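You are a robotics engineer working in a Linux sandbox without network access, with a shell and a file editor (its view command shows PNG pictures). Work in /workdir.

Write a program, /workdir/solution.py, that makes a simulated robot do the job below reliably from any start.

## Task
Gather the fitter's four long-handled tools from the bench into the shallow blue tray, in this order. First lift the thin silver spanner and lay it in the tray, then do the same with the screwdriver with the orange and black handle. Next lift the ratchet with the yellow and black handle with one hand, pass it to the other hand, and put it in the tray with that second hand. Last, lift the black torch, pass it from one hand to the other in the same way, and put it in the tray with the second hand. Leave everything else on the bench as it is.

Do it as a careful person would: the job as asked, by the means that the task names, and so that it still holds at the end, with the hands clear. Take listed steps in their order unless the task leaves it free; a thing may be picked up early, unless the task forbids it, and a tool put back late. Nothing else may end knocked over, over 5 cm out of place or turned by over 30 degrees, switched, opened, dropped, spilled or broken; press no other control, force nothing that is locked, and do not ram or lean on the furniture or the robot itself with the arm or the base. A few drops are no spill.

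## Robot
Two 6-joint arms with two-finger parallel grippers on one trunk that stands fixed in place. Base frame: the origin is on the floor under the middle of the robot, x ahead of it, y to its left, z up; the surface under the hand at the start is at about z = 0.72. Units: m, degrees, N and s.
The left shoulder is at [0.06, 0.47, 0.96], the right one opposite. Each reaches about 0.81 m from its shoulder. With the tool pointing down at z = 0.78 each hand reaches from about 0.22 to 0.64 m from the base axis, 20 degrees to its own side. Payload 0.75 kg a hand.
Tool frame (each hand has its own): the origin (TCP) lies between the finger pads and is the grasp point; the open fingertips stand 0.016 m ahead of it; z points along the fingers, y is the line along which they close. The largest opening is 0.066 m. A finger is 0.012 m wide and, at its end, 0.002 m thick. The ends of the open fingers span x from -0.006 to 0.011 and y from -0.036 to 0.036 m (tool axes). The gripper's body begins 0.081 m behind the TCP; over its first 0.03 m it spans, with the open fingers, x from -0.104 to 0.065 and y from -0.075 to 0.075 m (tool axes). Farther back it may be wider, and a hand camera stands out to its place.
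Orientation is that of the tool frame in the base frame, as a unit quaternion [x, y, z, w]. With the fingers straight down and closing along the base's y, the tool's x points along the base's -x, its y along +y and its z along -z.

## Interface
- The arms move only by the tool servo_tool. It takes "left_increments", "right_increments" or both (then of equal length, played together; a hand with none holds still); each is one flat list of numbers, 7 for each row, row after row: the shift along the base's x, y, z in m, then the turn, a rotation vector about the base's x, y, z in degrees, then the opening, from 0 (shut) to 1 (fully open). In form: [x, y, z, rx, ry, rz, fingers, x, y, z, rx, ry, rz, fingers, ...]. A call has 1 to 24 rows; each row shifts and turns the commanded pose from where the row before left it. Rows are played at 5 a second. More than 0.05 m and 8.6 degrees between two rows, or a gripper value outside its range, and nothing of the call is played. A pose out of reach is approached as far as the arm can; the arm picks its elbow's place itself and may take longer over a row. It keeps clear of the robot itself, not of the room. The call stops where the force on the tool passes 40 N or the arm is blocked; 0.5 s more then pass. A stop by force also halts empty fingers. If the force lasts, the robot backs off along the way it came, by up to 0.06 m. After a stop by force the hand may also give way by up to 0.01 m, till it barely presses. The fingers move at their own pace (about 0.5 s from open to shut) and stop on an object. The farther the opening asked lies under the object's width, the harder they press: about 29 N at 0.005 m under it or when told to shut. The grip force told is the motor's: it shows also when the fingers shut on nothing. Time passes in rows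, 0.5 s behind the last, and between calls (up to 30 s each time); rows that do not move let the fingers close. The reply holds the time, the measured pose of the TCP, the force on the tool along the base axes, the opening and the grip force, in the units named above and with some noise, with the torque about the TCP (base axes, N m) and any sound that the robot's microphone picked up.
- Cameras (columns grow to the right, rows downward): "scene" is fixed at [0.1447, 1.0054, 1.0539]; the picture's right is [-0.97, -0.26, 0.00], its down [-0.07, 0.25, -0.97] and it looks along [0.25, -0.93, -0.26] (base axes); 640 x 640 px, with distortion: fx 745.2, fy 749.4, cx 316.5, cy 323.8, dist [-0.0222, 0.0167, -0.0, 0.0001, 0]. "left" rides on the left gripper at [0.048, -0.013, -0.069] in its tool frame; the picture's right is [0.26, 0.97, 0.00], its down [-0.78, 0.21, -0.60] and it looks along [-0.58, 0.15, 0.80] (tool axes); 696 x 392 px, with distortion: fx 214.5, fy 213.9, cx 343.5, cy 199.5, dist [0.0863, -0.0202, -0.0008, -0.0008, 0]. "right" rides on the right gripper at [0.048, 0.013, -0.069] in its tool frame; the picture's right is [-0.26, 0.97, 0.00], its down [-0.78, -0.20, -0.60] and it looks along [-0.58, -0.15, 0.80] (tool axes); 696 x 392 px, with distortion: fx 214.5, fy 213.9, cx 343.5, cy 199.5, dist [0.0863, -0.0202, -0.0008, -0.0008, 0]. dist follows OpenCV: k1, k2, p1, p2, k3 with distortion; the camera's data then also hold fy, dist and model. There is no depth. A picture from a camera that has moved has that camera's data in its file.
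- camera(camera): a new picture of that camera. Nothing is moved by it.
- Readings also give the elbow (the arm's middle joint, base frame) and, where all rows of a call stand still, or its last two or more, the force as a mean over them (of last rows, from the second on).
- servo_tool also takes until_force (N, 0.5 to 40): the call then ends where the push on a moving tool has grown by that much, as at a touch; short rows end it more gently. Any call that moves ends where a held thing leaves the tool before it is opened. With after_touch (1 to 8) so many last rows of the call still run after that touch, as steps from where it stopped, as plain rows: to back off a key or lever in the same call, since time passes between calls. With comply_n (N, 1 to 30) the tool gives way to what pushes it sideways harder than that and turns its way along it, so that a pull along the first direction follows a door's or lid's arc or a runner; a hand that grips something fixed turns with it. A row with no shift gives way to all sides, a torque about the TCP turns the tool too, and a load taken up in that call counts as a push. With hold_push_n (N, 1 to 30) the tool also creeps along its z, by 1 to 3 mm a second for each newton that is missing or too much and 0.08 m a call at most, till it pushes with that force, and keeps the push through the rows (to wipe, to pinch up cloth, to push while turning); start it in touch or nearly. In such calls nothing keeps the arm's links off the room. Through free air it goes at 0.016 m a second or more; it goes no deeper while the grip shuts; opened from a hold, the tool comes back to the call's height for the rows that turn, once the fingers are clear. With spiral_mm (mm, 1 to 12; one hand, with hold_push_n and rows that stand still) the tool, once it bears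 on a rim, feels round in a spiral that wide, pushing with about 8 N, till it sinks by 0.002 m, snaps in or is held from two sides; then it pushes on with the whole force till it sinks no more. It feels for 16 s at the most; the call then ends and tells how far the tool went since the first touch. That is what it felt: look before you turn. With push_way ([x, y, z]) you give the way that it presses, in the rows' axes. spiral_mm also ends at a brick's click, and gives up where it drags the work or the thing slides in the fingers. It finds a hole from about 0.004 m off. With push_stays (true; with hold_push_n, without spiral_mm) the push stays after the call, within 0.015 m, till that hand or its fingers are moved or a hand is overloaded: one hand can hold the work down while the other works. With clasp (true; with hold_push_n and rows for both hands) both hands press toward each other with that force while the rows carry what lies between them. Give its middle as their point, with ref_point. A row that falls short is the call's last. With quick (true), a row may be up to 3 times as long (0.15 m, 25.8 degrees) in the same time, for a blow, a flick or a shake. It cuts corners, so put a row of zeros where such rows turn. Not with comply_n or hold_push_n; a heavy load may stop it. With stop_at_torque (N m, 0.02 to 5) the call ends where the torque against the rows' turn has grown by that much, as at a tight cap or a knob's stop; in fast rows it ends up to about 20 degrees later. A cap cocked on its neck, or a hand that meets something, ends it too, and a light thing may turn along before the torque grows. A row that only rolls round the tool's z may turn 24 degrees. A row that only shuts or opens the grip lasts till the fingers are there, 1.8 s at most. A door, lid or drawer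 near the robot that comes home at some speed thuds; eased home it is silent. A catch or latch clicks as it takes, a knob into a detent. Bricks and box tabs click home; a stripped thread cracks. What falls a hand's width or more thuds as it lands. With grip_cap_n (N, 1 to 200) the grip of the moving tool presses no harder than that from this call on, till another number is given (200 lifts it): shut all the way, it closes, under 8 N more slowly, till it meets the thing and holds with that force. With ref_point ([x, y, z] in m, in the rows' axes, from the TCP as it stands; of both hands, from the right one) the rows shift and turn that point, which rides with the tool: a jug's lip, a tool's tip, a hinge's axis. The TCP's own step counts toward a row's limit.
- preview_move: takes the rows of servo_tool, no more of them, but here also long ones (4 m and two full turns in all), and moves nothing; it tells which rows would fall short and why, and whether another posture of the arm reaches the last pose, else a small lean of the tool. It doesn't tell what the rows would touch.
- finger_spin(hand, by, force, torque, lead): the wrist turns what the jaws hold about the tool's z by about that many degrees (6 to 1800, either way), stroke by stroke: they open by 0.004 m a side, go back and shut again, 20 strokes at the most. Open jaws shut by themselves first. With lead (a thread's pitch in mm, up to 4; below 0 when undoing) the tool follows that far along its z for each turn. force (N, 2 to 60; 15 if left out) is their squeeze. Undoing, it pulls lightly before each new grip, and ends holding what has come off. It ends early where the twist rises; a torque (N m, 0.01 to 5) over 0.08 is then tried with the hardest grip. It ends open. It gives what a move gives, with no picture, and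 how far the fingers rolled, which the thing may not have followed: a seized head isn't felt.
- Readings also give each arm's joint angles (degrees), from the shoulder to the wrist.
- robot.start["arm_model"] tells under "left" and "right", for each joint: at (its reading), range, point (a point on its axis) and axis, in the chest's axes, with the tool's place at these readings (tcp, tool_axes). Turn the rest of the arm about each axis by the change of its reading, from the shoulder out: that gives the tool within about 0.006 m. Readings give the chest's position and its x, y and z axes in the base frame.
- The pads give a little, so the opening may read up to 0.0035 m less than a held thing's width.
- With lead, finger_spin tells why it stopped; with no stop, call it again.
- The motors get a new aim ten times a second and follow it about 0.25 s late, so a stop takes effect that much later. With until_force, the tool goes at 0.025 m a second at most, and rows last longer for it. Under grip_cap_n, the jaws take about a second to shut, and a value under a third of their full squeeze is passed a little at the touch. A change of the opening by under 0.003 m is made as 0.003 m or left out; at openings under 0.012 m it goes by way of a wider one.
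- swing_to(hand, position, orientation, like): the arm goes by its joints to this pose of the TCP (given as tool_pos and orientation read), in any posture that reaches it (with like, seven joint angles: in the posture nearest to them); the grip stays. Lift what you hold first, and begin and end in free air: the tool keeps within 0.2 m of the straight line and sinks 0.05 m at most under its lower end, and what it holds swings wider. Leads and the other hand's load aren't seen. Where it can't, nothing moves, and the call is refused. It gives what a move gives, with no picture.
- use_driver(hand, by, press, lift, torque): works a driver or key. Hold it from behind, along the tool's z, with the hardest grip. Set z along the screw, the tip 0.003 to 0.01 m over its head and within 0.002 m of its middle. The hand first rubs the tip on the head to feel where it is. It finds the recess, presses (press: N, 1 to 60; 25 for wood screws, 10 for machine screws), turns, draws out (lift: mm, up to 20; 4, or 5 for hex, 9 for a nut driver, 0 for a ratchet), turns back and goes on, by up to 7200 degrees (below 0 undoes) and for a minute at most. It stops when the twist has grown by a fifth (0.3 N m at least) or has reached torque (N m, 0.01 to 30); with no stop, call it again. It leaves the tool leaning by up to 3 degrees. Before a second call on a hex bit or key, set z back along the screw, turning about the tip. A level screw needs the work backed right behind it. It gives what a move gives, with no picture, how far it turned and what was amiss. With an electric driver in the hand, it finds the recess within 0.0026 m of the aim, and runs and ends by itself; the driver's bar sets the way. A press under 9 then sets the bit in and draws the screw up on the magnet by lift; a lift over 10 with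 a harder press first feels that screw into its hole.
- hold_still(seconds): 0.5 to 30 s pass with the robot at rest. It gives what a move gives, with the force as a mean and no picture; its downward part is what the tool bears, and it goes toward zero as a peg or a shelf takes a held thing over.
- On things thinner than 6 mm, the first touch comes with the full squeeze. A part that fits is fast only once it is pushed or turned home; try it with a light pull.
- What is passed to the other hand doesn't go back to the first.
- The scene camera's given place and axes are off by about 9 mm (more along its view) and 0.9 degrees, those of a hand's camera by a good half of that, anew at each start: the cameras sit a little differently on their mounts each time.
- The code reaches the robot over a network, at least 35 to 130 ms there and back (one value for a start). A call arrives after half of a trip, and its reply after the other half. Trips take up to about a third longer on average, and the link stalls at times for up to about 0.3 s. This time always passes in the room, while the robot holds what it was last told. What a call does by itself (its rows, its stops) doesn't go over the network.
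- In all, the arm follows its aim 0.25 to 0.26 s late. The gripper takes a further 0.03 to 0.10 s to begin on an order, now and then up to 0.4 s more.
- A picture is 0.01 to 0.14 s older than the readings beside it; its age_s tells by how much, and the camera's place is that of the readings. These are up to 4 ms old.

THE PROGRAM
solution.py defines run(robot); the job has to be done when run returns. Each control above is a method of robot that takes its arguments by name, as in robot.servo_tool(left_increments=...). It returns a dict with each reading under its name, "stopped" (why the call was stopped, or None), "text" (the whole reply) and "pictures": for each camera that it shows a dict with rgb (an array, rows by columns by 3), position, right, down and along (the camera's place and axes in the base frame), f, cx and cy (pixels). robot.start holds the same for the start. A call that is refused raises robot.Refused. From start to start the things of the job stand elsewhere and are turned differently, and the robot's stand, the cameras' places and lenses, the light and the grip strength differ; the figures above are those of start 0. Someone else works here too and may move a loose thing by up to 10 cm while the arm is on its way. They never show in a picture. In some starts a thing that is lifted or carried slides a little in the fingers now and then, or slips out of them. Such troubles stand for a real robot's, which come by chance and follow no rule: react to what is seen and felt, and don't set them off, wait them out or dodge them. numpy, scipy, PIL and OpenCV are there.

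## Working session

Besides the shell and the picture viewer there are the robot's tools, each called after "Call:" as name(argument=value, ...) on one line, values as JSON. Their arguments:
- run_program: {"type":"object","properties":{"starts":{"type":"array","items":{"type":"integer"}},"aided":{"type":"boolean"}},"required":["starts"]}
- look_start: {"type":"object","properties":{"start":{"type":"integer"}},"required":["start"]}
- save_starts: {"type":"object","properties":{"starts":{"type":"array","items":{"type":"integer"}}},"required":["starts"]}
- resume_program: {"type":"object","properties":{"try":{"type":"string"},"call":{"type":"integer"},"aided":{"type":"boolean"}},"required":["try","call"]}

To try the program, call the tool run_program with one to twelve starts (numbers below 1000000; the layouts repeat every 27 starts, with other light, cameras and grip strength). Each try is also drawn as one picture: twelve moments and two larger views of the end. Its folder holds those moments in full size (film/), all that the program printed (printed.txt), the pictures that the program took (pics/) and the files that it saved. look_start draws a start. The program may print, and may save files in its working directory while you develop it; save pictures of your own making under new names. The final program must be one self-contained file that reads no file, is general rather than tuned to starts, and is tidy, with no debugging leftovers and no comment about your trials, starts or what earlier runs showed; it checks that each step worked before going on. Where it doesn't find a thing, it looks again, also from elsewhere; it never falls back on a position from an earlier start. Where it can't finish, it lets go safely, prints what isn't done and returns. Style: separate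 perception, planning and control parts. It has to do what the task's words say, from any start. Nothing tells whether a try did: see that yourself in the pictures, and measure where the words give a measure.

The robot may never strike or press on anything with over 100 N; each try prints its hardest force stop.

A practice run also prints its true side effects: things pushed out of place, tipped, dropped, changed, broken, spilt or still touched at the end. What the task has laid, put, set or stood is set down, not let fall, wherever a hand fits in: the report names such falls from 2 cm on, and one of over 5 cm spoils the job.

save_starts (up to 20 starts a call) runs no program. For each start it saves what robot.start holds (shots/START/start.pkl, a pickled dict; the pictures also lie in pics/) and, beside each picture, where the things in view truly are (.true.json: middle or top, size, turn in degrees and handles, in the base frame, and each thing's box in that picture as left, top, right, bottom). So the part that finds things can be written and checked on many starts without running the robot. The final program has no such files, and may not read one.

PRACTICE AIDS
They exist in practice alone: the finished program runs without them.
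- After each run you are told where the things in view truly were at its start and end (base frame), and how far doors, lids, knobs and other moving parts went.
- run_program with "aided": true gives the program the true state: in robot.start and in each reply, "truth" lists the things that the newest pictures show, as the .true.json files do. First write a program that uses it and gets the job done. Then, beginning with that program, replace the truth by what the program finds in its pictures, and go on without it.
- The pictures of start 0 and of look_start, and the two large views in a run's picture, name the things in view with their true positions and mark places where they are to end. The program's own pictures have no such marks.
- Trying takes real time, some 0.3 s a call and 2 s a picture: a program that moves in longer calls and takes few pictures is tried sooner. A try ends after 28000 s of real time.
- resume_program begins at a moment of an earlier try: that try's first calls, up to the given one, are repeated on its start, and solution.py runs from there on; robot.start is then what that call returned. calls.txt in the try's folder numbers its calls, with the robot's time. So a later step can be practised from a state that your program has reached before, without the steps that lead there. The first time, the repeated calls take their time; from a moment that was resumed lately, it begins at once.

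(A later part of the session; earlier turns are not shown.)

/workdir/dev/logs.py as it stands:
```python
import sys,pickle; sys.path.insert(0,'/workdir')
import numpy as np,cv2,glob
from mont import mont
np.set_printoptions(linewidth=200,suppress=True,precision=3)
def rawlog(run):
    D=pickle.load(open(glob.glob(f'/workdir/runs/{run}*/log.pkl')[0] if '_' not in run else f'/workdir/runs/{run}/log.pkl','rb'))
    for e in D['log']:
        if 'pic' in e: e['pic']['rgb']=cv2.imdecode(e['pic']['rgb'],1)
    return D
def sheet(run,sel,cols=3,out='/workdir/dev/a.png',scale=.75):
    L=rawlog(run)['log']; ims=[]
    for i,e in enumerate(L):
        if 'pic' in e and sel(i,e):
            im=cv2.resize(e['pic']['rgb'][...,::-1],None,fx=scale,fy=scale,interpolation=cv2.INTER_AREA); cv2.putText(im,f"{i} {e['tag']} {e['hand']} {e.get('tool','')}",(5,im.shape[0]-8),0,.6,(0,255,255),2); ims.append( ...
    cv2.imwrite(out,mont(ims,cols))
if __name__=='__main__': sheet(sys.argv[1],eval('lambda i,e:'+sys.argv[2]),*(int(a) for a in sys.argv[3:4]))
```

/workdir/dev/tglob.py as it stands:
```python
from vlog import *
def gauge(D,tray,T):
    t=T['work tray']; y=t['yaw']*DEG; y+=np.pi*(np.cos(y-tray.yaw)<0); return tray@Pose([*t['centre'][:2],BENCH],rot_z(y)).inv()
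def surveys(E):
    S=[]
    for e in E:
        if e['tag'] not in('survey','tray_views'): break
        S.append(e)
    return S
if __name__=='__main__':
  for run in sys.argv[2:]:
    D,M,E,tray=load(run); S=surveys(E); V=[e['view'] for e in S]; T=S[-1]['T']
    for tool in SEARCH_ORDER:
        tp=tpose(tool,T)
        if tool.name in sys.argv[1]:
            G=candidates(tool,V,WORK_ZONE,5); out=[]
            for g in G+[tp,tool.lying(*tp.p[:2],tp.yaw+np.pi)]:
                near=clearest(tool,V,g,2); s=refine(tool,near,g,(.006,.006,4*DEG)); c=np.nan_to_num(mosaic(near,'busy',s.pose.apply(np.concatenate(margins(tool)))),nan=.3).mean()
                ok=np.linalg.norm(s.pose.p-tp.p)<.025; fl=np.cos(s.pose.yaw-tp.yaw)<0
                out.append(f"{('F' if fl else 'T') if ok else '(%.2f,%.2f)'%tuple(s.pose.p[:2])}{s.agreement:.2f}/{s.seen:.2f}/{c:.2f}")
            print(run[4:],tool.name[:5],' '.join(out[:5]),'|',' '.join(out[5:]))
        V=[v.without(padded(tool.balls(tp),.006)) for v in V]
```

```bash
cd /workdir; cat src/70_job.py
```

```text
# ======================================================================================
# The job
# ======================================================================================

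ATTEMPTS = 8
AGREEING_VIEWS = 5
HOVER = 0.045
PASS_OPENING = 0.056
WIDTH_TOLERANCE = 0.0065
SEARCH_ORDER = (SCREWDRIVER, RATCHET, TORCH, SPANNER)
RECHECKED = (SCREWDRIVER, RATCHET)      # the later tools could push these over the rim


class GiveUp(Exception):
    """The job can't be finished."""


class Job:
    """The steps of the job, and what is known of the bench."""

    def __init__(self, robot):
        self.arms = Arms(robot)
        self.bench = WORK_ZONE
        self.tray = None
        self.posts = NO_BALLS
        self.snags = []
        self.places = {}        # where each lying tool was last seen
        self.false_leads = {tool: [] for tool in TOOLS}
        self.laid = {}          # the tools set down in the tray, and whether they were seen there
        self.second_hand = {}   # the hand that each tool has been passed to
        self.load = None
        self.laying_hand = None

    # ---- Moving about ---------------------------------------------------------------------

    def other_tools(self, tool):
        balls = [other.balls(place) for other, place in self.places.items() if other is not tool]
        return np.concatenate([NO_BALLS, *balls])

    def surroundings(self, tool=None, *more):
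        """All that is known to be in the way, apart from this tool."""
        rim = tray_rim(self.tray) if self.tray else NO_BALLS
        return Surroundings(self.posts, padded(np.r_[rim, self.other_tools(tool)], 0.002), *more,
                            snags=self.snags)

    def load_pose(self):
        return self.arms.pose(self.load.hand) @ self.load.in_hand

    def in_the_air(self, hand):
        """The other hand and what it holds, with room to spare."""
        balls = self.arms.bulk(OTHER[hand])
        if self.load and self.load.hand != hand:
            balls = np.r_[balls, self.load.tool.balls(self.load_pose())]
        return padded(balls, 0.015)

    def travel(self, hand, goal):
        load = self.load if self.load and self.load.hand == hand else None
        self.arms.follow({hand: plan_route(
            hand, self.arms.pose(hand), goal, self.surroundings(None, self.in_the_air(hand)),
            self.arms.asked[hand], load)})
        if load and not self.arms.grips_something(hand):
            raise Setback("it slipped out")
        if not self.arms.is_at(hand, goal, 0.035):
            self.snags.append(goal)
            raise Setback("the arm fell short")

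    def close_in(self, hand, goal, allowance):
        if self.arms.close_in(hand, goal) > allowance:
            self.snags.append(goal)
            raise Setback("something was in the way")

    def park(self, hand):
        self.arms.asked[hand] = FULL_OPENING
        if not self.arms.is_at(hand, parking(hand), 0.03):
            self.travel(hand, parking(hand))

    def rise(self, hand):
        self.arms.follow({hand: [raised(hand, self.arms.pose(hand), CARRY_HEIGHT)]}, 0.025)

    def withdraw(self, hand, distance):
        """Draws opened fingers straight back from what was between them."""
        self.arms.follow({hand: [backed_off(self.arms.pose(hand), distance)]}, 0.015)

    # ---- Looking round --------------------------------------------------------------------

    def survey(self, places):
        """Views of the bench from high up, with both hands."""
        views = []
        for x, y, yaw in places:
            goals = {hand: free_pose(x, y, SURVEY_HEIGHT, hand, yaw * DEG) for hand in HANDS}
            self.arms.follow({hand: plan_route(hand, self.arms.pose(hand), goals[hand],
                                               self.surroundings(), FULL_OPENING)
                              for hand in HANDS})
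            views += [self.arms.look(hand) for hand in HANDS]
        return views

    def tray_views(self, hand, postures):
        self.park(OTHER[hand])
        self.arms.asked[hand] = 0.0
        views = []
        for stance in plan_tray_views(self.arms.models[hand], self.tray,
                                      Surroundings(padded(self.posts, 0.025)), postures):
            self.travel(hand, stance.pose)
            views.append(self.arms.look(hand))
        self.park(hand)
        return views

    def get_bearings(self):
        """Calibrates the arms and finds the tray, the tools and what stands in the way."""
        views = [self.arms.view_of(hand, self.arms.reading) for hand in HANDS]
        views += self.survey(SURVEY_PLACES)
        for hand in HANDS:
            locate_fingertips([view for view in views if view.model.hand == hand])
        self.tray = search_tray(views)
        if not self.tray:
            views += self.survey(SECOND_SURVEY_PLACES)
            self.tray = search_tray(views)
        if not self.tray:
            raise GiveUp("the tray wasn't found")
        self.tray, _ = calibrate(self.arms.models, views, self.tray)
        self.posts = find_posts(views, find_bench(views), NO_BALLS)
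        unsure = HANDS
        for postures in (TRAY_POSTURES, SPARE_TRAY_POSTURES):
            for hand in unsure:
                views += self.tray_views(hand, postures)
            self.tray, agreeing = calibrate(self.arms.models, views, self.tray)
            unsure = [hand for hand in HANDS if agreeing[hand] < AGREEING_VIEWS]
            if not unsure:
                break
        self.bench = find_bench(views)
        self.locate_tools(views, CONVINCING)
        self.posts = find_posts(views, self.bench, self.other_tools(None))

    def blanked(self, view, tool=None, margin=0.004):
        """The view without the tray's shadow and the known tools, apart from this one."""
        balls = [padded(other.balls(place), margin) for other, place in self.places.items()
                 if other is not tool and not (other.flat and other in self.laid)]
        return view.without(np.concatenate([tray_shadow(self.tray), *balls]))

    def locate_tools(self, views, share):
        self.places = {tool: place for tool, place in self.places.items() if tool in self.laid}
        for tool in SEARCH_ORDER:
            if tool not in self.places:
                sighting = search_tool(tool, [self.blanked(view, margin=0.01) for view in views],
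                                       self.bench, false_leads=self.false_leads[tool])
                if sighting.reaches(share, tool):
                    self.places[tool] = sighting.pose

    def hunt(self, tool):
        """Looks the whole bench over for a tool whose place isn't known."""
        views = []
        for places, share in ((SURVEY_PLACES, CONVINCING), (SECOND_SURVEY_PLACES, PRESENT)):
            views += self.survey(places)
            self.bench = find_bench(views)
            self.track_tray(views)
            self.locate_tools(views, share)
            if tool in self.places:
                return
        raise GiveUp(f"the {tool.name} wasn't found")

    def track_tray(self, views):
        """Brings the tray's pose up to date, if the views settle it; its contents go along."""
        tray = fit_tray(views, self.tray)
        if not tray and (rough := search_tray(views)):
            turn = np.pi * (rough.R[:, 0] @ self.tray.R[:, 0] < 0)
            tray = fit_tray(views, rough @ Pose(R=rot_z(turn)))
        if tray:
            for tool in self.laid.keys() & self.places.keys():
                self.places[tool] = tray @ self.tray.inv() @ self.places[tool]
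            self.tray = tray
        return tray is not None

    def watch_tray(self, hand):
        """A free hand looks where the tray is now, keeping clear of the other one."""
        other_hand = self.in_the_air(hand)
        nearest = max(SIDE[hand] * self.arms.pose(OTHER[hand]).p[1] + 0.15, -0.1)
        around = self.surroundings(None, padded(other_hand, 0.03))
        blocking = padded(other_hand, -0.01)
        self.arms.asked[hand] = 0.0
        views = []
        for stance in by_cost(plan_tray_views(self.arms.models[hand], self.tray, around,
                                              LOOKOUT_POSTURES, blocking, nearest)):
            self.travel(hand, stance.pose)
            views.append(self.arms.look(hand).without(blocking))
            if self.track_tray(views):
                return

    def spot(self, tool, view):
        """A lying tool's sighting in a close view, near where it was last seen, or None."""
        view, expected = self.blanked(view, tool), self.places[tool]
        level = search_tool(tool, [view], zone_around(expected.p, 0.18, self.bench), expected)
        sighting = level
        for _ in range(2):
            place = resting(tool, sighting.pose, self.tray, self.other_tools(tool))
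            sighting = refine(tool, [view], place, (0.004, 0.002, 1.5 * DEG))
        if level.reaches(CONVINCING, tool) or sighting.reaches(CONVINCING, tool):
            return sighting
        return None

    def track_contents(self, view):
        """Brings the places of the round tools in the tray up to date; they may have rolled."""
        for tool in self.laid:
            if tool in self.places and not tool.flat and (sighting := self.spot(tool, view)):
                self.places[tool] = sighting.pose

    def inspect(self, hand, tool, yaw, enough):
        """Looks at a lying tool from close by, until a view shows enough of it.

        The hand begins at this yaw, and turns to look again where it doesn't find the tool.
        """
        self.arms.asked[hand] = FULL_OPENING
        found = False
        for _ in range(3):
            expected = self.places[tool]
            self.travel(hand, plan_close_view(hand, expected, yaw, self.surroundings()))
            view = self.arms.look(hand)
            at_tray = tray_distance(self.tray.local(expected.p)) < 0.04
            if at_tray:
                self.track_tray([view])
            sighting = self.spot(tool, view)
            if not sighting:
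                yaw += np.copysign(55 * DEG, np.sin(untwisted_yaw(hand, expected.p) - yaw))
                continue
            found, self.places[tool], yaw = True, sighting.pose, lined_up(yaw, sighting.pose)
            if at_tray and tool not in self.laid:
                self.track_contents(view)
            if np.linalg.norm(sighting.pose.p - expected.p) < 0.02 and sighting.seen > enough:
                break
        if not found:
            self.false_leads[tool].append(self.places.pop(tool))
            raise Setback("it isn't where it was expected")

    # ---- Lifting --------------------------------------------------------------------------

    def plan_laying(self, hand, tool, grips):
        later = []
        for other in TOOLS:
            if other in self.places and other not in self.laid and other is not tool:
                first, last = plan_hands(other, self.places[other], self.tray, None)[0]
                x = other.balance if first == last else other.pass_grips[1]
                later.append((other, last, x))
        laid = {other: place for other, place in self.places.items() if other in self.laid}
        return plan_laying(hand, tool, grips, later, self.tray, laid, self.surroundings(tool))

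    def plan_grasp(self, tool, hand, laying_hand):
        x = tool.balance if hand == laying_hand else tool.pass_grips[0]
        grasps = plan_grasps(hand, tool, self.places[tool], x, self.surroundings(tool))
        now = self.arms.pose(hand)
        grasps = [charged(grasp, 0.2 * now.gap(grasp.pose)[1]) for grasp in grasps]
        if hand != laying_hand:
            return cheapest(charged(grasp, 10 * (not leaves_room(hand, tool, grasp.grip)))
                            for grasp in grasps)
        grip = self.plan_laying(hand, tool, [(grasp.grip, grasp.cost) for grasp in grasps]).grip
        return next(grasp for grasp in grasps if grasp.grip is grip)

    def confirm(self, hand, tool):
        if not still_there(tool, self.blanked(self.arms.look(hand), tool), self.places[tool]):
            raise Setback("it has been moved")

    def shut_on(self, hand, tool, x):
        """Shuts the fingers and checks that what stops them is as wide as the tool."""
        if abs(self.arms.set_opening(hand, 0.0) - 2 * tool.half_width(x)) > WIDTH_TOLERANCE:
            raise Setback("the fingers didn't get hold of it")

    def lift(self, tool):
        pairs = plan_hands(tool, self.places[tool], self.tray, self.second_hand.get(tool))[:2]
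        grasps = {pair: self.plan_grasp(tool, *pair) for pair in pairs}
        hand, self.laying_hand = min(
            pairs, key=lambda pair: posture_cost(pair[0], grasps[pair].pose) > HOPELESS)
        self.park(OTHER[hand])
        self.inspect(hand, tool, grasps[hand, self.laying_hand].pose.yaw, enough=0.8)
        grasp = self.plan_grasp(tool, hand, self.laying_hand)
        self.arms.asked[hand] = grasp.opening
        self.travel(hand, backed_off(grasp.pose, 0.055))
        self.arms.settle(hand, backed_off(grasp.pose, 0.055), 0.004)
        self.confirm(hand, tool)
        self.close_in(hand, grasp.pose.shifted(UP * 0.003 * tool.flat), 0.006)
        if tool.flat:
            self.arms.touch_down(hand, grasp.pose)
        self.confirm(hand, tool)
        in_hand = self.arms.pose(hand).inv() @ self.places[tool]
        self.shut_on(hand, tool, grip_place(in_hand))
        self.load = Load(hand, tool, centred(in_hand))
        del self.places[tool]
        self.rise(hand)

    # ---- Passing --------------------------------------------------------------------------

    def offer(self, grip):
        """Holds the tool out so that the other hand can take it with this grip."""
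        giver, around = self.load.hand, self.surroundings()
        pose, cost = plan_pass(self.load, grip, self.tray, around, self.arms.pose(giver))
        if cost > HOPELESS:
            raise Setback("it hangs too awkwardly to be passed")
        giving = facing(giver, pose, self.load.in_hand)
        if not self.arms.is_at(giver, giving, 0.02):
            self.travel(giver, giving)
            self.arms.settle(giver, giving, 0.006)

    def examine_offer(self):
        """The taking hand looks how the tool really sits in the giving one."""
        giver, tool = self.load.hand, self.load.tool
        taker, pose = OTHER[giver], unrolled(self.load_pose())
        around = self.surroundings(None, self.in_the_air(taker))
        for overview in plan_overviews(taker, pose, around)[:9:4]:
            self.travel(taker, overview)
            view = self.blanked(self.arms.look(taker)).without(padded(self.arms.bulk(giver), 0.004))
            if sighting := fit_offered(tool, view, pose, grip_place(self.load.in_hand)):
                seen = sighting.pose @ pose.inv() @ self.load_pose()
                self.load.in_hand = self.arms.pose(giver).inv() @ seen
                return
        raise Setback("it can't be made out in the hand")

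    def hand_over(self):
        giver, tool = self.load.hand, self.load.tool
        taker = OTHER[giver]
        self.park(taker)
        wished = self.plan_laying(taker, tool, grips_at(tool.pass_grips[1])).grip
        self.offer(wished)
        self.examine_offer()
        self.offer(wished)
        pose = unrolled(self.load_pose())
        grip = plan_taking(taker, tool, pose, wished, self.arms.bulk(giver))
        if not grip:
            raise Setback("there is no room on it for the second hand")
        taking = facing(taker, pose, grip)
        self.arms.asked[taker] = PASS_OPENING
        self.travel(taker, backed_off(taking, PASS_APPROACH))
        self.arms.settle(taker, backed_off(taking, 0.045), 0.003)
        if not self.arms.grips_something(giver):
            raise Setback("it slipped out")
        self.close_in(taker, taking, 0.006)
        in_hand = self.arms.pose(taker).inv() @ taking @ grip
        self.shut_on(taker, tool, grip_place(in_hand))
        self.load = Load(taker, tool, centred(in_hand))
        self.second_hand[tool] = taker
        self.arms.set_opening(giver, PASS_OPENING)
        self.withdraw(giver, PASS_APPROACH)
        self.park(giver)

    # ---- Setting down ---------------------------------------------------------------------

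    def hover(self, stance):
        hand, above = self.load.hand, stance.pose.shifted(UP * HOVER)
        self.travel(hand, raised(hand, stance.pose, CARRY_HEIGHT))
        self.arms.follow({hand: [above]}, 0.025)
        self.arms.settle(hand, above, 0.003)

    def lower(self, stance):
        """Lowers the held tool to its place and lets go of it."""
        hand, tool = self.load.hand, self.load.tool
        self.close_in(hand, stance.pose.shifted(-UP * 0.001), TRAY_RIM)
        if not self.arms.grips_something(hand):
            raise Setback("it slipped out")
        self.load, self.places[tool] = None, stance.place
        self.arms.set_opening(hand, self.arms.opening(hand) + RELEASE_PLAY)
        self.withdraw(hand, 0.05)

    def lay_in_tray(self):
        hand, tool = self.load.hand, self.load.tool
        for _ in range(4):
            tray, stance = self.tray, self.plan_laying(hand, tool, [(self.load.in_hand, 0.0)])
            self.hover(stance)
            self.watch_tray(OTHER[hand])
            shift, turn = tray.gap(self.tray)
            if shift < 0.012 and turn < 4 * DEG:
                break
        else:
            raise Setback("the tray doesn't stay put")
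        moved = self.tray @ tray.inv()
        stance = replace(stance, pose=moved @ stance.pose, place=moved @ stance.place)
        self.arms.settle(hand, stance.pose.shifted(UP * HOVER), 0.003)
        self.lower(stance)
        self.laid[tool] = False
        self.rise(hand)

    def check_laid(self, tool):
        """Makes sure that a tool that has been set down lies in the tray."""
        self.laid[tool] = False
        hand = min(HANDS, key=lambda hand: reach(hand, self.tray.p))
        self.park(OTHER[hand])
        place = self.places[tool]
        self.inspect(hand, tool, lined_up(untwisted_yaw(hand, place.p), place), enough=0.55)
        if not lies_in(self.tray, tool, self.places[tool]):
            del self.laid[tool]
            raise Setback("it doesn't lie wholly in the tray")
        self.laid[tool] = True

    def put_back(self):
        """Lays the held tool on a free part of the bench."""
        hand = self.load.hand
        self.park(OTHER[hand])
        self.rise(hand)
        stance = plan_rest(self.load, self.arms.pose(hand).p, self.tray, self.surroundings())
        self.hover(stance)
        self.lower(stance)

    # ---- The whole ------------------------------------------------------------------------

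    def recover(self):
        """Ends with both hands empty and clear of the bench."""
        if self.load and not self.arms.grips_something(self.load.hand):
            pose = self.load_pose()
            self.places[self.load.tool] = self.load.tool.lying(*pose.p[:2], pose.yaw)
            self.load = None
        for hand in HANDS:
            if not (self.load and self.load.hand == hand):
                if self.arms.asked[hand] == 0:
                    self.arms.set_opening(hand, self.arms.opening(hand) + 0.014)
                if self.arms.pose(hand).p[2] < PASS_HEIGHT + 0.02:
                    self.withdraw(hand, 0.06)
                self.rise(hand)
        if self.load:
            self.put_back()

    def fetch(self, tool):
        """Sees to it that a tool lies in the tray, starting over after each setback."""
        for attempt in range(ATTEMPTS):
            try:
                if attempt:
                    self.recover()
                if tool not in self.places:
                    self.hunt(tool)
                if tool not in self.laid:
                    self.lift(tool)
                    if self.load.hand != self.laying_hand:
                        self.hand_over()
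                    self.lay_in_tray()
                self.check_laid(tool)
                return
            except Setback as setback:
                print(f"The {tool.name}: {setback}.")
        raise GiveUp(f"the {tool.name} couldn't be put in the tray")

    def clear_away(self):
        for _ in range(3):
            try:
                self.recover()
                for hand in HANDS:
                    self.park(hand)
                return
            except Setback as setback:
                print(f"Clearing the hands: {setback}.")

    def run(self):
        try:
            self.get_bearings()
            for tool in TOOLS + RECHECKED:
                self.fetch(tool)
        except (GiveUp, Setback) as reason:
            print(f"Stopped: {reason}.")
        self.clear_away()
        missing = ", ".join(tool.name for tool in TOOLS if not self.laid.get(tool))
        print(f"Not seen in the tray: {missing}." if missing else "All four lie in the tray.")


def run(robot):
    Job(robot).run()
```

```bash
cd /workdir; cat src/30_perception.py
```

```text
# ======================================================================================
# Perception
# ======================================================================================

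class ArmModel:
    """How one arm and its camera truly stand, given what their readings say."""

    def __init__(self, hand, start):
        self.hand = hand
        told = start["arm_model"][hand]
        chest = Pose(start["chest position"], np.transpose(start["chest axes"]))
        tcp = chest @ Pose(told["tcp"], np.transpose(told["tool_axes"]))
        self.told_mount = tcp.inv() @ camera_pose(start["pictures"][hand])
        self.mount = self.shifted_mount = self.told_mount
        self.lens = Lens.of(start["pictures"][hand])
        self.offsets = np.zeros(6)
        self.white = np.full(3, 128, np.float32)

    def true_pose(self, joints, told):
        return forward(self.hand, joints + self.offsets) @ forward(self.hand, joints).inv() @ told

    def told_pose(self, true):
        joints = inverse(self.hand, true)
        return forward(self.hand, joints - self.offsets) @ forward(self.hand, joints).inv() @ true


def camera_pose(picture):
    u, _, v = np.linalg.svd(np.transpose([picture["right"], picture["down"], picture["along"]]))
    return Pose(picture["position"], u @ v)


@dataclass(frozen=True)
class Lens:
    focal: tuple
    centre: tuple
    distortion: tuple
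    size: tuple

    @classmethod
    def of(cls, picture):
        return cls((picture["f"], picture.get("fy", picture["f"])), (picture["cx"], picture["cy"]),
                   tuple(picture.get("dist", np.zeros(5))), picture["rgb"].shape[1::-1])

    def project(self, points):
        """Pixels of points given in the camera's frame; far off the picture if out of view."""
        flat = points[..., :2] / np.maximum(points[..., 2:], 1e-4)
        x, y = flat[..., 0], flat[..., 1]
        r2 = np.minimum(x * x + y * y, 3.2)
        k1, k2, p1, p2, k3 = self.distortion
        radial = 1 + r2 * (k1 + r2 * (k2 + r2 * k3))
        flat = np.clip(flat, -4, 4)
        x, y = flat[..., 0], flat[..., 1]
        bent = np.stack([x * radial + 2 * p1 * x * y + p2 * (r2 + 2 * x * x),
                         y * radial + 2 * p2 * x * y + p1 * (r2 + 2 * y * y)], -1)
        return np.where(points[..., 2:] > 1e-3, bent * self.focal + self.centre, -1000.0)

    def rays(self, pixels):
        (fx, fy), (cx, cy) = self.focal, self.centre
        flat = cv2.undistortPointsIter(
            np.array(pixels, float).reshape(-1, 1, 2),
            np.array([[fx, 0, cx], [0, fy, cy], [0, 0, 1]]), np.array(self.distortion),
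            None, None, (cv2.TERM_CRITERIA_COUNT, 12, 0)).reshape(np.shape(pixels))
        return np.concatenate([flat, np.ones_like(flat[..., :1])], -1)

    @cached_property
    def all_rays(self):
        pixels = lattice(np.arange(self.size[1]), np.arange(self.size[0]))[..., ::-1]
        return self.rays(pixels).astype(np.float32)


def sample(image, pixels, outside=np.nan):
    """Bilinear values of an image at an array of pixels."""
    flat = pixels.reshape(-1, 2).astype(np.float32)
    padded = np.pad(flat, ((0, -len(flat) % 1024), (0, 0))).reshape(-1, 1024, 2)
    values = cv2.remap(image, padded, None, cv2.INTER_LINEAR, borderValue=float(outside))
    return values.ravel()[:len(flat)].reshape(pixels.shape[:-1])


def blur(image, sigma):
    return cv2.GaussianBlur(image, (0, 0), sigma)


def grow(mask, radius):
    disc = cv2.getStructuringElement(cv2.MORPH_ELLIPSE, (2 * radius + 1,) * 2)
    return cv2.dilate(mask.astype(np.uint8), disc) > 0


def in_zone(points, zone):
    (x0, x1), (y0, y1) = zone
    x, y = points[..., 0], points[..., 1]
    return (x > x0) & (x < x1) & (y > y0) & (y < y1)


class View:
    """One picture of a hand's camera, with where it was taken from."""

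    def __init__(self, picture, model, joints, opening):
        self.rgb = picture["rgb"]
        self.model, self.lens, self.joints, self.opening = model, model.lens, joints, opening
        self.told_hand = camera_pose(picture) @ model.told_mount.inv()
        self.covered = np.zeros(self.rgb.shape[:2], bool)

    @property
    def hand(self):
        return self.model.true_pose(self.joints, self.told_hand)

    @property
    def camera(self):
        return self.hand @ self.model.mount

    def pixels(self, points):
        return self.lens.project(self.camera.local(points))

    def level_points(self, rays, height):
        """Where rays (in the camera's frame) meet the level plane at this height."""
        camera = self.camera
        rays = rays @ camera.R.T.astype(np.float32)
        return camera.p + rays * ((height - camera.p[2]) / np.minimum(rays[..., 2:], -1e-3))

    def ground(self, height):
        return self.level_points(self.lens.all_rays, height)

    def without(self, balls):
        """This view with balls (such as the parts of a known thing) blanked out."""
        rays = unit(self.lens.all_rays[::2, ::2])
        mask = np.zeros(rays.shape[:2], bool)
        for centre, radius in zip(self.camera.local(balls[:, :3]), balls[:, 3]):
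            distance = np.linalg.norm(centre)
            limit = np.sqrt(max(1 - (radius / distance)**2, 0))
            mask |= rays @ (centre / distance).astype(np.float32) > limit
        view = copy.copy(self)
        view.covered = self.covered | (cv2.resize(mask.astype(np.uint8), self.lens.size) > 0)
        return view

    @cached_property
    def fingers(self):
        mount = self.model.mount
        rays = self.lens.all_rays[::2, ::2] @ mount.R.T.astype(np.float32)
        mask = np.zeros(rays.shape[:2], bool)
        for side in (-1, 1):
            normals, offsets = finger_planes(self.opening, side, margin=0.001)
            rate = rays @ normals.T.astype(np.float32)
            reach = (offsets - normals @ mount.p) / np.where(rate == 0, 1e-9, rate)
            enter = np.where(rate < 0, reach, 0).max(-1)
            mask |= enter < np.where(rate >= 0, reach, np.inf).min(-1)
        return grow(cv2.resize(mask.astype(np.uint8), self.lens.size), 2)

    @property
    def stand(self):
        """Where the picture shows the robot's own stand."""
        return np.any([self.ground(height)[..., 0] < STAND_FRONT for height in STAND_HEIGHTS], 0)

    @cached_property
    def white(self):
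        """The grey bench's colour in this picture, or in the last one that showed enough of it."""
        smooth = blur(self.rgb.astype(np.float32), 0.8)
        pixels = smooth[in_zone(self.ground(BENCH), MID_ZONE) & ~self.fingers]
        pixels = pixels[np.ptp(pixels, axis=1) < 0.25 * pixels.max(1)]
        if len(pixels) > 4000:
            lit = pixels[:, 1] >= 0.55 * np.percentile(pixels[:, 1], 85)
            self.model.white = np.median(pixels[lit], axis=0)
        return self.model.white

    def colour(self):
        """The picture scaled so that the bench is about (1, 1, 1)."""
        return blur(self.rgb.astype(np.float32), 0.8) / self.white + 0.02

    @cached_property
    def looks(self):
        """For each kind of surface, how much each pixel looks like it (0 to 255)."""
        red, green, blue = cv2.split(self.colour())
        bright = np.maximum(np.maximum(red, green), blue)
        warm = ramp((red - blue) / (red + blue + 0.15), 0.1, 0.32)
        hue = (red - green) / np.maximum(red - blue, 0.05)
        tray = (ramp((blue - green) / (blue + green + 0.1), 0.07, 0.17)
                * ramp((green - red) / np.maximum(blue - green, 0.02), 1.0, 0.65))
        log = np.log(bright + 0.1)
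        edges = blur(cv2.magnitude(cv2.Sobel(log, -1, 1, 0), cv2.Sobel(log, -1, 0, 1)) / 8, 1.0)
        grain = np.percentile(edges[~self.fingers], 30)
        edges = np.maximum(edges - 1.5 * grain, 0)
        edges = edges / (edges + np.float32(0.02))
        dark = ramp(log, 0.2, -1.1) * (1 - warm) * (1 - tray)
        floor = ramp(blur((2 * green - red - blue) / (red + green + blue), 2), 0.025, 0.06)
        looks = {
            "warm": warm, "blue": tray, "dark": dark, "steel": edges * (1 - warm) * (1 - tray),
            "yellow": warm * ramp(hue, 0.5, 0.35), "orange": warm * ramp(hue, 0.42, 0.58),
            "vivid": ramp((red - blue) / (red + blue + 0.15), 0.3, 0.45) * ramp(red, 0.7, 1.0),
            "bench": np.maximum((1 - floor) * ramp(dark, 0.7, 0.4), tray),
            "bare": np.maximum(ramp(np.abs(red - blue), 0.2, 0.12) * ramp(edges, 0.5, 0.4)
                               * ramp(np.abs(np.log(bright)), 0.6, 0.4), tray),
            "busy": np.max([ramp(edges, 0.2, 0.7), ramp(dark, 0.4, 0.7), warm, floor / 2], 0)}
        return {kind: np.rint(255 * values).astype(np.uint8) for kind, values in looks.items()}

    def unmasked(self, kind):
        return self.looks[kind] / np.float32(255)

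    @lru_cache(maxsize=32)
    def look(self, kind):
        """One of the looks, with NaN where the fingers or a known thing are in the way."""
        return np.where(self.fingers | self.covered, np.float32("nan"), self.unmasked(kind))

    @lru_cache(maxsize=4)
    def log_colour(self):
        return cv2.split(np.log(self.colour() + 0.1))


# ---- Searching the bench from above -----------------------------------------------------

def mosaic(views, kind, points):
    """A look at these points, averaged over the views (nearer ones count more)."""
    total, weight = np.zeros(points.shape[:-1]), np.zeros(points.shape[:-1])
    for view in views:
        values = sample(view.look(kind), view.pixels(points))
        nearness = np.isfinite(values) / ((points - view.camera.p)**2).sum(-1)**2
        total += np.nan_to_num(values) * nearness
        weight += nearness
    return np.where(weight > 0, total / np.maximum(weight, 1e-9), np.nan).astype(np.float32)


def sweep(parts, cell, yaws):
    """Tries a pattern at every cell and yaw; returns each cell's best score and its yaw.

    A part is a map and some points; the score is the product of the maps' means at the points.
    """
    pad = int(max(np.linalg.norm(points[:, :2], axis=1).max() for _, points in parts) / cell) + 2
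    rows, columns = parts[0][0].shape
    maps = [np.pad(values, pad, mode="edge") for values, _ in parts]
    best, best_yaw = np.zeros((rows, columns), np.float32), np.zeros((rows, columns))
    for yaw in yaws:
        score = 1
        for values, (_, points) in zip(maps, parts):
            offsets = np.rint(points[:, :2] @ rot_z(yaw)[:2, :2].T / cell).astype(int) + pad
            score = score * sum(values[i:i + rows, j:j + columns] for i, j in offsets) / len(points)
        best_yaw[score > best] = yaw
        best = np.maximum(best, score)
    return best, best_yaw


def level_grid(zone, cell, height):
    (x0, x1), (y0, y1) = zone
    return lattice(np.arange(x0, x1, cell), np.arange(y0, y1, cell), [height])[:, :, 0]


def zone_around(point, radius, limits):
    middle = np.clip(point[:2], *np.transpose(limits))
    return [np.clip([at - radius, at + radius], *limit) for at, limit in zip(middle, limits)]


def find_bench(views):
    """The part of the work zone that the bench takes up."""
    grid = level_grid(WORK_ZONE, 0.01, BENCH)
    grey = np.nan_to_num(mosaic(views, "bench", grid), nan=0.5)
    zone = []
    for axis, places in enumerate((grid[:, 0, 0], grid[0, :, 1])):
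        gain = np.r_[0, np.cumsum(np.median(grey, axis=1 - axis) - 0.9)]
        first, last = np.unravel_index(np.triu(gain - gain[:, None]).argmax(), (len(gain),) * 2)
        zone.append((places[first] - 0.01, places[last - 1] + 0.01))
    return zone


def votes(views, maps, points):
    """The sum of the views' maps at these points, and how many of the views see each point."""
    values = np.array([sample(own + 0 * view.look("bare"), view.pixels(points))
                       for own, view in zip(maps, views)])
    return np.nansum(values, 0), np.isfinite(values).sum(0)


def columns(spots, top):
    """Balls that fill the air from the bench up to a height, over these spots."""
    spots = np.unique(np.rint(spots[:, :2] / 0.02), axis=0) * 0.02
    return np.reshape([[x, y, BENCH + height, 0.018] for x, y in spots
                       for height in np.arange(top - 0.012, 0, -0.025)], (-1, 4))


def find_posts(views, zone, known):
    """Balls round the things that stand in a zone of the bench, apart from the known balls.

    A thing stands where no view sees bare bench through the air just above a spot.  It counts
    as a bottle if it is broad or has a vivid top at a bottle's height, else as low.
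    """
    grid = level_grid(zone, 0.005, BENCH)
    bare = [cv2.erode(view.unmasked("bare"), np.ones((3, 3))) for view in views]
    vivid = [cv2.dilate(view.unmasked("vivid"), np.ones((5, 5))) for view in views]
    low, tops = grid[..., 0] > zone[0][0] + 0.04, False
    for height in (0.005, 0.02, 0.035, 0.05):
        clear, seen = votes(views, bare, grid + UP * height)
        low &= (clear < 0.25 * seen) & (seen >= 2)
    for height in (0.165, 0.175, 0.185):
        bright, seen = votes(views, vivid, grid + UP * height)
        tops |= (bright > 1.5) & (bright > 0.5 * seen)
    for ball in known:
        low &= np.linalg.norm(grid[..., :2] - ball[:2], axis=-1) > ball[3] + 0.028
    low = ndimage.binary_opening(low, np.ones((3, 3)))
    tops &= grow(low, 5)
    middles = ~grow(~low, 6)
    labels, count = ndimage.label(grow(tops, 4))
    for middle in ndimage.center_of_mass(tops, labels, range(1, count + 1)):
        middles[tuple(np.rint(middle).astype(int))] = True
    tall = grow(middles, 6) | tops | (low & grow(tops, 6))
    return np.r_[columns(grid[low & ~tall], LOW_POST), columns(grid[tall], TALL_POST)]


# ---- The tray -----------------------------------------------------------------------------

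def search_tray(views):
    """The tray's rough pose, or None if too little blue is seen."""
    cell = 0.005
    grid = level_grid(WORK_ZONE, cell, BENCH + TRAY_RIM / 2)
    blue = mosaic(views, "blue", grid)
    inside = lattice(np.linspace(-1, 1, 13), np.linspace(-1, 1, 7)).reshape(-1, 2)
    outside = inside[np.abs(inside).max(1) == 1] * (TRAY_HALF + 0.01)
    score, yaw = sweep([(np.nan_to_num(blue, nan=0.3), inside * (TRAY_HALF - 0.005)),
                        (1 - np.nan_to_num(blue, nan=0.2), outside)],
                       cell, np.arange(0, 180, 4) * DEG)
    best = np.unravel_index(score.argmax(), score.shape)
    return Pose([*grid[best][:2], BENCH], rot_z(yaw[best])) if score[best] > 0.35 else None


def tray_outline(view, tray):
    """Rays (in the camera's frame) to the outer edge of the blue that lies near the tray."""
    near = tray_distance(tray.local(view.ground(BENCH + TRAY_RIM / 2))) < 0.06
    hidden = view.fingers | view.covered | view.stand
    mask = ((view.unmasked("blue") > 0.5) & near & ~hidden).astype(np.uint8)
    mask = cv2.morphologyEx(mask, cv2.MORPH_OPEN, np.ones((3, 3), np.uint8))
    contours = [c[:, 0] for c in cv2.findContours(mask, cv2.RETR_EXTERNAL, cv2.CHAIN_APPROX_NONE)[0]
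                if cv2.contourArea(c) > 120]
    if not contours:
        return np.zeros((0, 3))
    pixels = np.concatenate(contours)
    straight = (view.lens.rays(pixels)[:, :2] * view.lens.focal).astype(np.float32)
    hull = cv2.convexHull(straight)
    outer = np.array([cv2.pointPolygonTest(hull, (float(x), float(y)), True) < 2.5
                      for x, y in straight])
    blocked = grow(np.pad((hidden | ~near)[1:-1, 1:-1], 1, constant_values=True), 4)
    pixels = pixels[outer & ~blocked[pixels[:, 1], pixels[:, 0]]]
    if len(pixels) < 10:
        return np.zeros((0, 3))
    smooth = blur(mask.astype(np.float32), 2)
    normals = -unit(np.stack([cv2.Sobel(smooth, -1, *order)[pixels[:, 1], pixels[:, 0]]
                              for order in ((1, 0), (0, 1))], -1))
    steps = np.linspace(-3, 3, 25)
    blueness = view.colour() @ np.float32([-0.5, -0.5, 1])
    profile = sample(blueness, pixels[:, None] + steps[:, None] * normals[:, None], 0)
    fall = np.maximum(profile[:, :-2] - profile[:, 2:], 0)**3 + 1e-12
    offset = fall @ steps[1:-1] / fall.sum(1)
    return view.lens.rays(pixels + offset[:, None] * normals)


def outline_misfit(rays, camera, tray, focal):
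    """By how many pixels rays miss the outline of the tray (rim or foot, whichever shows)."""
    seen_from = tray.inv() @ camera
    rays = rays @ seen_from.R.T
    misses = []
    for height, inset in ((TRAY_RIM, 0.0), (0.0, 0.002)):
        depth = (height - seen_from.p[2]) / np.minimum(rays[:, 2], -0.02)
        misses.append(tray_distance(seen_from.p + depth[:, None] * rays, inset) * focal / depth)
    return np.minimum(*misses)


def robust_fit(misfit, prior):
    """Least squares that sheds outliers step by step; prior holds each unknown's spread."""
    x, weights = np.zeros(len(prior)), 1.0
    for scale in (20, 5, 2, 1, 0.7):
        fit = optimize.least_squares(
            lambda x: np.r_[misfit(x) * weights / max(scale / 2, 1), x / prior], x,
            x_scale=prior, max_nfev=8)
        x = fit.x
        weights = 1 / (1 + (misfit(x) / (2 * scale))**2)
    jacobian = fit.jac[:-len(prior)]
    return x, jacobian.T @ jacobian, np.abs(misfit(x)) < 1.5


def fit_tray(views, tray):
    """The tray's pose refined from its outline, or None if the outline doesn't settle it."""
    seen = [(rays, view) for view in views if len(rays := tray_outline(view, tray))]
    if not seen:
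        return None

    def placed(x):
        return tray.nudged(np.array([x[0], x[1], 0, 0, 0, x[2]]))

    def misfit(x):
        return np.concatenate([outline_misfit(rays, view.camera, placed(x), view.lens.focal[0]) / 2
                               for rays, view in seen])

    x, _, good = robust_fit(misfit, np.array([0.02, 0.02, 0.2]))
    matched = placed(x).local(np.concatenate(
        [view.level_points(rays, BENCH + TRAY_RIM / 2) for rays, view in seen])[good])
    bearings = np.arctan2(*(matched[:, :2] / TRAY_HALF).T)
    covered = len(np.unique(np.floor(bearings / (10 * DEG)))) / 36
    return placed(x) if good.mean() > 0.6 and covered > 0.45 else None


def tray_sighting(view, tray):
    """The camera's pose in the tray's frame and its weight matrix, or None."""
    rays, camera = tray_outline(view, tray), view.camera
    if len(rays) < 150:
        return None
    x, information, good = robust_fit(
        lambda x: outline_misfit(rays, camera.nudged(x), tray, view.lens.focal[0]),
        np.array([0.03] * 3 + [0.1] * 3))
    if good.mean() < 0.7:
        return None
    play = np.diag([0.001] * 3 + [0.25 * DEG] * 3)**2
    covariance = np.linalg.inv(information / 4 + np.eye(6)) + play
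    return tray.inv() @ camera.nudged(x), np.linalg.cholesky(np.linalg.inv(covariance)).T


# ---- Calibration --------------------------------------------------------------------------

def locate_fingertips(views):
    """Moves the camera's mount so that the fingertips appear where these views show them.

    The views share one opening.
    """
    model, lens = views[0].model, views[0].lens
    brightest = np.max([blur(view.rgb.max(2).astype(np.float32), 0.7) for view in views], axis=0)
    log = np.log(brightest + 8)
    edges = np.array([fingertip_edges(views[0].opening, side) for side in (-1, 1)])

    def contrast(shifts, width):
        pixels = lens.project((edges - model.told_mount.p - shifts[:, None, None, None])
                              @ model.told_mount.R)
        normals = unit(pixels[..., -1:, :] - pixels[..., :1, :])[..., ::-1] * [1, -1]
        outward = pixels.mean(-2, keepdims=True) - pixels.mean((-2, -3), keepdims=True)
        normals *= np.sign((normals * outward).sum(-1, keepdims=True))
        step = sample(log, pixels + width * normals, 0) - sample(log, pixels - width * normals, 0)
        return np.tanh(step).mean((1, 2, 3))

    shift = np.zeros(3)
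    for span, width in ((0.014, 5.0), (0.005, 2.5), (0.002, 1.2), (0.0008, 1.0)):
        shifts = shift + lattice(*[np.linspace(-span, span, 13)] * 3).reshape(-1, 3)
        scores = contrast(shifts, width)
        shift = shifts[np.argsort(scores)[-8:]].mean(0)
    model.mount = model.shifted_mount = model.told_mount.shifted(shift)
    for view in views:
        view.__dict__.pop("fingers", None)


def calibrate(models, views, tray):
    """Fits the joint offsets and the cameras' tilts to where the views show the tray.

    Returns the tray's pose and, for each hand, how many of its views agree with the fit.
    """
    sightings = [(view, *seen) for view in views if (seen := tray_sighting(view, tray))]
    spread_of_arm = np.r_[np.array([1.2, 0.9, 0.9, 2.2, 2.2, 2.2, 0.4, 0.4, 0.4]) * DEG,
                          0.0007, 0.0004, 0.0012]
    spread = np.r_[spread_of_arm, spread_of_arm, 0.05, 0.05, 0.2]
    tips = Pose([0.002, 0, FINGERTIP])

    def adopt(x):
        for model, own in zip(models.values(), (x[:12], x[12:24])):
            model.offsets = own[:6]
            tilt = Pose(own[9:], rotation(own[6:9]))
            model.mount = tips @ tilt @ tips.inv() @ model.shifted_mount
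        return tray.nudged(np.array([x[24], x[25], 0, 0, 0, x[26]]))

    def misfits(x):
        placed = adopt(x)
        return np.reshape([weight @ view.camera.step_to(placed @ seen)
                           for view, seen, weight in sightings], (-1, 6))

    x = np.zeros(len(spread))
    for loss, limit in (("linear", np.inf), ("soft_l1", 3.0), ("soft_l1", 3.0)):
        x = optimize.least_squares(lambda x: np.r_[misfits(x).ravel(), x / spread], x,
                                   x_scale=spread, loss=loss, f_scale=2.5, max_nfev=10).x
        sightings = list(itertools.compress(sightings, (misfits(x)**2).mean(1) < limit**2))
    return adopt(x), {hand: sum(view.model.hand == hand for view, _, _ in sightings)
                      for hand in HANDS}
```

```bash
cd /workdir; cat dev/tsearch.py; cat dev/runs.txt; cat dev/spy.py; cat dev/vlog.py; ls runs
```

```text
# survey search: result vs truth, and the best false candidate
from tglob import *
import solution as S_, warnings; warnings.simplefilter('ignore')
def allres(tool,V,zone,expected=None):
    R=[]; old=S_.refine
    def rf(t,near,g,d):
        s=old(t,near,g,d); c=np.nan_to_num(mosaic(near,'busy',s.pose.apply(np.concatenate(margins(tool)))),nan=.3).mean(); R.append((s.score-c/2-(min(np.linalg.norm(s.pose.p-expected.p),.15) if expected else max(min(reach(h,s.pose.p) for h in HANDS)-.66,0)),s,c)); return s
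    S_.refine=rf; r=search_tool(tool,V,zone,expected); S_.refine=old
    return r,sorted(R,key=lambda r:-r[0])
def kind(s,tp): return 'f' if np.linalg.norm((s.pose.p-tp.p)[:2])>.03 or abs(np.sin(s.pose.yaw-tp.yaw))>.2 else 'T' if np.cos(s.pose.yaw-tp.yaw)>0 else 'F'
def summary(tool,r,R,tp):
    o=f"{tool.name[:3]}:{kind(r,tp) if r else '-'}"
    for k in 'TFf':
        x=next((x for x in R if kind(x[1],tp)==k),None)
        if x and (k!='F' or tool in(SPANNER,TORCH)): o+=f" {k}{x[0]:.2f}({x[1].agreement:.2f})".replace('0.','.')
    return o
if __name__=='__main__':
  for run in sys.argv[1:]:
    D,M,E,tray=load(run); S=surveys(E); V=[e['view'] for e in S]; T=S[-1]["T"]; out=[]; t=time.time(); Z=find_bench(V)
    for tool in SEARCH_ORDER:
        tp=tpose(tool,T); r,R=allres(tool,V,Z); out.append(summary(tool,r,R,tp))
        if r: V=[v.without(padded(tool.balls(r.pose),.01)) for v in V]
    print(run[9:],' | '.join(out),f'{time.time()-t:.0f}s',flush=True)
011_start0 013_start18 013_start24 013_start3 013_start7 013_start14 013_start26 014_start51 014_start28 014_start29 014_start31 014_start32 014_start33 014_start35 015_start78 015_start56 015_start59 015_start60 015_start37 015_start38
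import pickle, traceback, time
LOG=[]
def _where(): return [f.name for f in traceback.extract_stack()[:-2] if f.name not in('f','run','<module>','play','_w')][-4:]
class Spy:
    def __init__(s,robot): s.r=robot; s.start=robot.start; s.Refused=robot.Refused; s.job=None
    def __getattr__(s,n):
        def f(**kw):
            r=getattr(s.r,n)(**kw); j=s.job
            if n!='camera': LOG.append(dict(tag='call',name=n,kw=kw,reading={k:x for k,x in r.items() if k not in('pictures','truth')},where=_where()))
            else:
                h=kw['camera']; p=dict(r['pictures'][h]); p['rgb']=cv2.imencode('.png',p['rgb'])[1]; w=_where()
                LOG.append(dict(tag=w[-2],where=w,hand=h,pic=p,reading={k:x for k,x in j.arms.reading.items() if k not in('pictures','truth')},truth=r.get('truth'),tool=getattr(j,'cur',''),
                    load=j.load and (j.load.hand,j.load.in_hand.p,j.load.in_hand.R),places={t.name:(q.p,q.R) for t,q in j.places.items()},laid=[t.name for t in j.laid],tray=j.tray and (j.tray.p,j.tray.R)))
            return r
        return f
NOTES=[]
def note(*a): NOTES.append((len(LOG),' '.join(str(x) for x in a)))
def _fmt(s): return 'None' if s is None else f"{s.agreement:.2f}/{s.seen:.2f} at {s.pose.p.round(3)} {s.pose.yaw/DEG:.0f}"
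def _wrap(owner,name,show):
    g=globals(); fn=g[name] if owner is None else getattr(owner,name)
    def _w(*a,**k):
        t=time.process_time(); r=fn(*a,**k); note(name,show(r,*a),f'[{time.process_time()-t:.1f}s]'); return r
    if owner is None: g[name]=_w
    else: setattr(owner,name,_w)
_wrap(None,'search_tool',lambda r,t,v,*a:f"{t.name} {len(v)} {_fmt(r)}")
_wrap(None,'fit_offered',lambda r,t,v,p,x:f"{t.name} {_fmt(r)}"+(f" d {(p.local(r.pose.apply([x,0,0]))*1000-[x*1000,0,0]).round()} swing {((r.pose.yaw-p.yaw)/DEG+180)%360-180:.0f} x {x:.3f}" if r else ''))
_wrap(None,'still_there',lambda r,t,v,p:f"{t.name} {r} {_fmt(refine(t,[v],p,(0.001,0.0015,0.7*DEG)))}")
_wrap(None,'calibrate',lambda r,*a:f"{r[1]} {r[0].p.round(3)} {r[0].yaw/DEG:.1f}")
_wrap(None,'find_posts',lambda r,*a:len(r))
_wrap(None,"fit_tray",lambda r,v,t:(r and f"{(t.local(r.p)*1000).round()} {(r.yaw-t.yaw)/DEG:.1f}",len(v)))
_wrap(None,'plan_pass',lambda r,*a:f"{r[0].p} {r[0].yaw/DEG:.0f} cost {r[1]:.1f}")
_wrap(Arms,'close_in',lambda r,s,h,t:f"{h} short {r*1000:.1f} off {(t.local(s.pose(h).p)*1000).round()}")
_wrap(Arms,'set_opening',lambda r,s,h,o:f"{h} {o:.3f} -> {r}")
_wrap(Job,'plan_grasp',lambda r,s,t,h,l:f"{t.name} {h}>{l} cost {r.cost:.1f} open {r.opening:.3f} tilt {np.arccos(min(1,-r.pose.R[2,2]))/DEG:.0f}")
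_wrap(Job,'plan_laying',lambda r,s,h,t,g:f"{t.name} {h} cost {r.cost:.1f} at {(s.tray.local(r.place.p)*1000).round()} tilt {np.arccos(min(1,-r.pose.R[2,2]))/DEG:.0f}")
_wrap(None,'lies_in',lambda r,tr,t,p:f"{t.name} {r} {(tr.local(p.p)*1000).round()} {((p.yaw-tr.yaw)/DEG+90)%180-90:.0f}")
_fetch=Job.fetch
def _f(s,t): s.cur=t.name; note('====',t.name); _fetch(s,t)
Job.fetch=_f
_print=print
def _say(*a): note('>>>>',*a); _print(*[str(x)[:150] for x in a])
def run(robot):
    globals()['print']=_say
    spy=Spy(robot); j=spy.job=Job(spy)
    try: j.run()
    finally: pickle.dump(dict(log=LOG,notes=NOTES,start={k:v for k,v in robot.start.items()},models={h:(m.offsets,m.mount.p,m.mount.R) for h,m in j.arms.models.items()},tray=(j.tray.p,j.tray.R),posts=j.posts),open('log.pkl','wb'))
from logs import *
from solution import *
import time
NAMES={'spanner':'spanner','screwdriver':'cross screwdriver','ratchet':'ratchet','torch':'torch'}
BY={t.name:t for t in TOOLS}
def load(run):
    D=rawlog(run); st=D['start']; M={h:ArmModel(h,st) for h in HANDS}
    for h in HANDS: M[h].offsets=D['models'][h][0]; M[h].mount=Pose(*D['models'][h][1:])
    for k,e in enumerate(D['log']): e['k']=k
    E=[dict(k=-1,tag='survey',hand=h,pic=st['pictures'][h],reading=st,truth=st.get('truth',[])) for h in HANDS]+[e for e in D['log'] if 'pic' in e]
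    T={}
    for i,e in enumerate(E):
        h=e['hand']; e['i']=i-2; e['view']=View(e['pic'],M[h],joints_of(h,e['reading']),e['reading'][h+'_opening'])
        T={**T,**{t['name']:t for t in e['truth'] or [] if 'centre' in t}}; e['T']=T
    for e in E[:2]: e["view"].white
    return D,M,E,Pose(*D['tray'])
def tpose(tool,T):
    t=T[NAMES[tool.name]]; return tool.lying(*t['centre'][:2],t['yaw']*DEG)
def draw(im,view,tool,pose,col=(0,255,0)):
    x=tool.spine(.004)[:,0]; a=pose.R[:,0]; n=pose.R[:,1] if tool.flat else unit(np.cross(view.camera.p-pose.p,a))
    for s in(-1,1):
        P=view.pixels(pose.p+x[:,None]*a+s*tool.half_width(x)[:,None]*n)
        for p in P: cv2.circle(im,tuple(int(round(v)) for v in p),1,col,-1)
    cv2.circle(im,tuple(int(v) for v in view.pixels(pose.p+a*tool.half_length)),4,(0,0,255),1)
def err(p,t): d=t.local(p.p)*1000; return f"({d[0]:.0f},{d[1]:.0f},{((p.yaw-t.yaw)/DEG+180)%360-180:.0f})"
002_start1
004_start0
005_start0
005_start19
005_start8
006_start13
006_start9
007_start0
008_start0
009_start0
009_start13
010_start7
011_start0
012_start0
013_start14
013_start18
013_start24
013_start26
013_start3
013_start7
014_start28
014_start29
014_start31
014_start32
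014_start33
014_start35
014_start51
015_start37
015_start38
015_start56
015_start59
015_start60
015_start78
016_start12
016_start13
016_start15
016_start16
016_start17
016_start9
017_start19
017_start20
017_start21
017_start22
017_start23
017_start25
018_start105
018_start42
018_start47
018_start49
018_start52
018_start62
019_start42
019_start52
019_start54
019_start57
019_start58
019_start64
020_start55
020_start61
020_start63
020_start65
020_start66
020_start67
021_start68
021_start69
021_start70
021_start71
021_start72
021_start73
```

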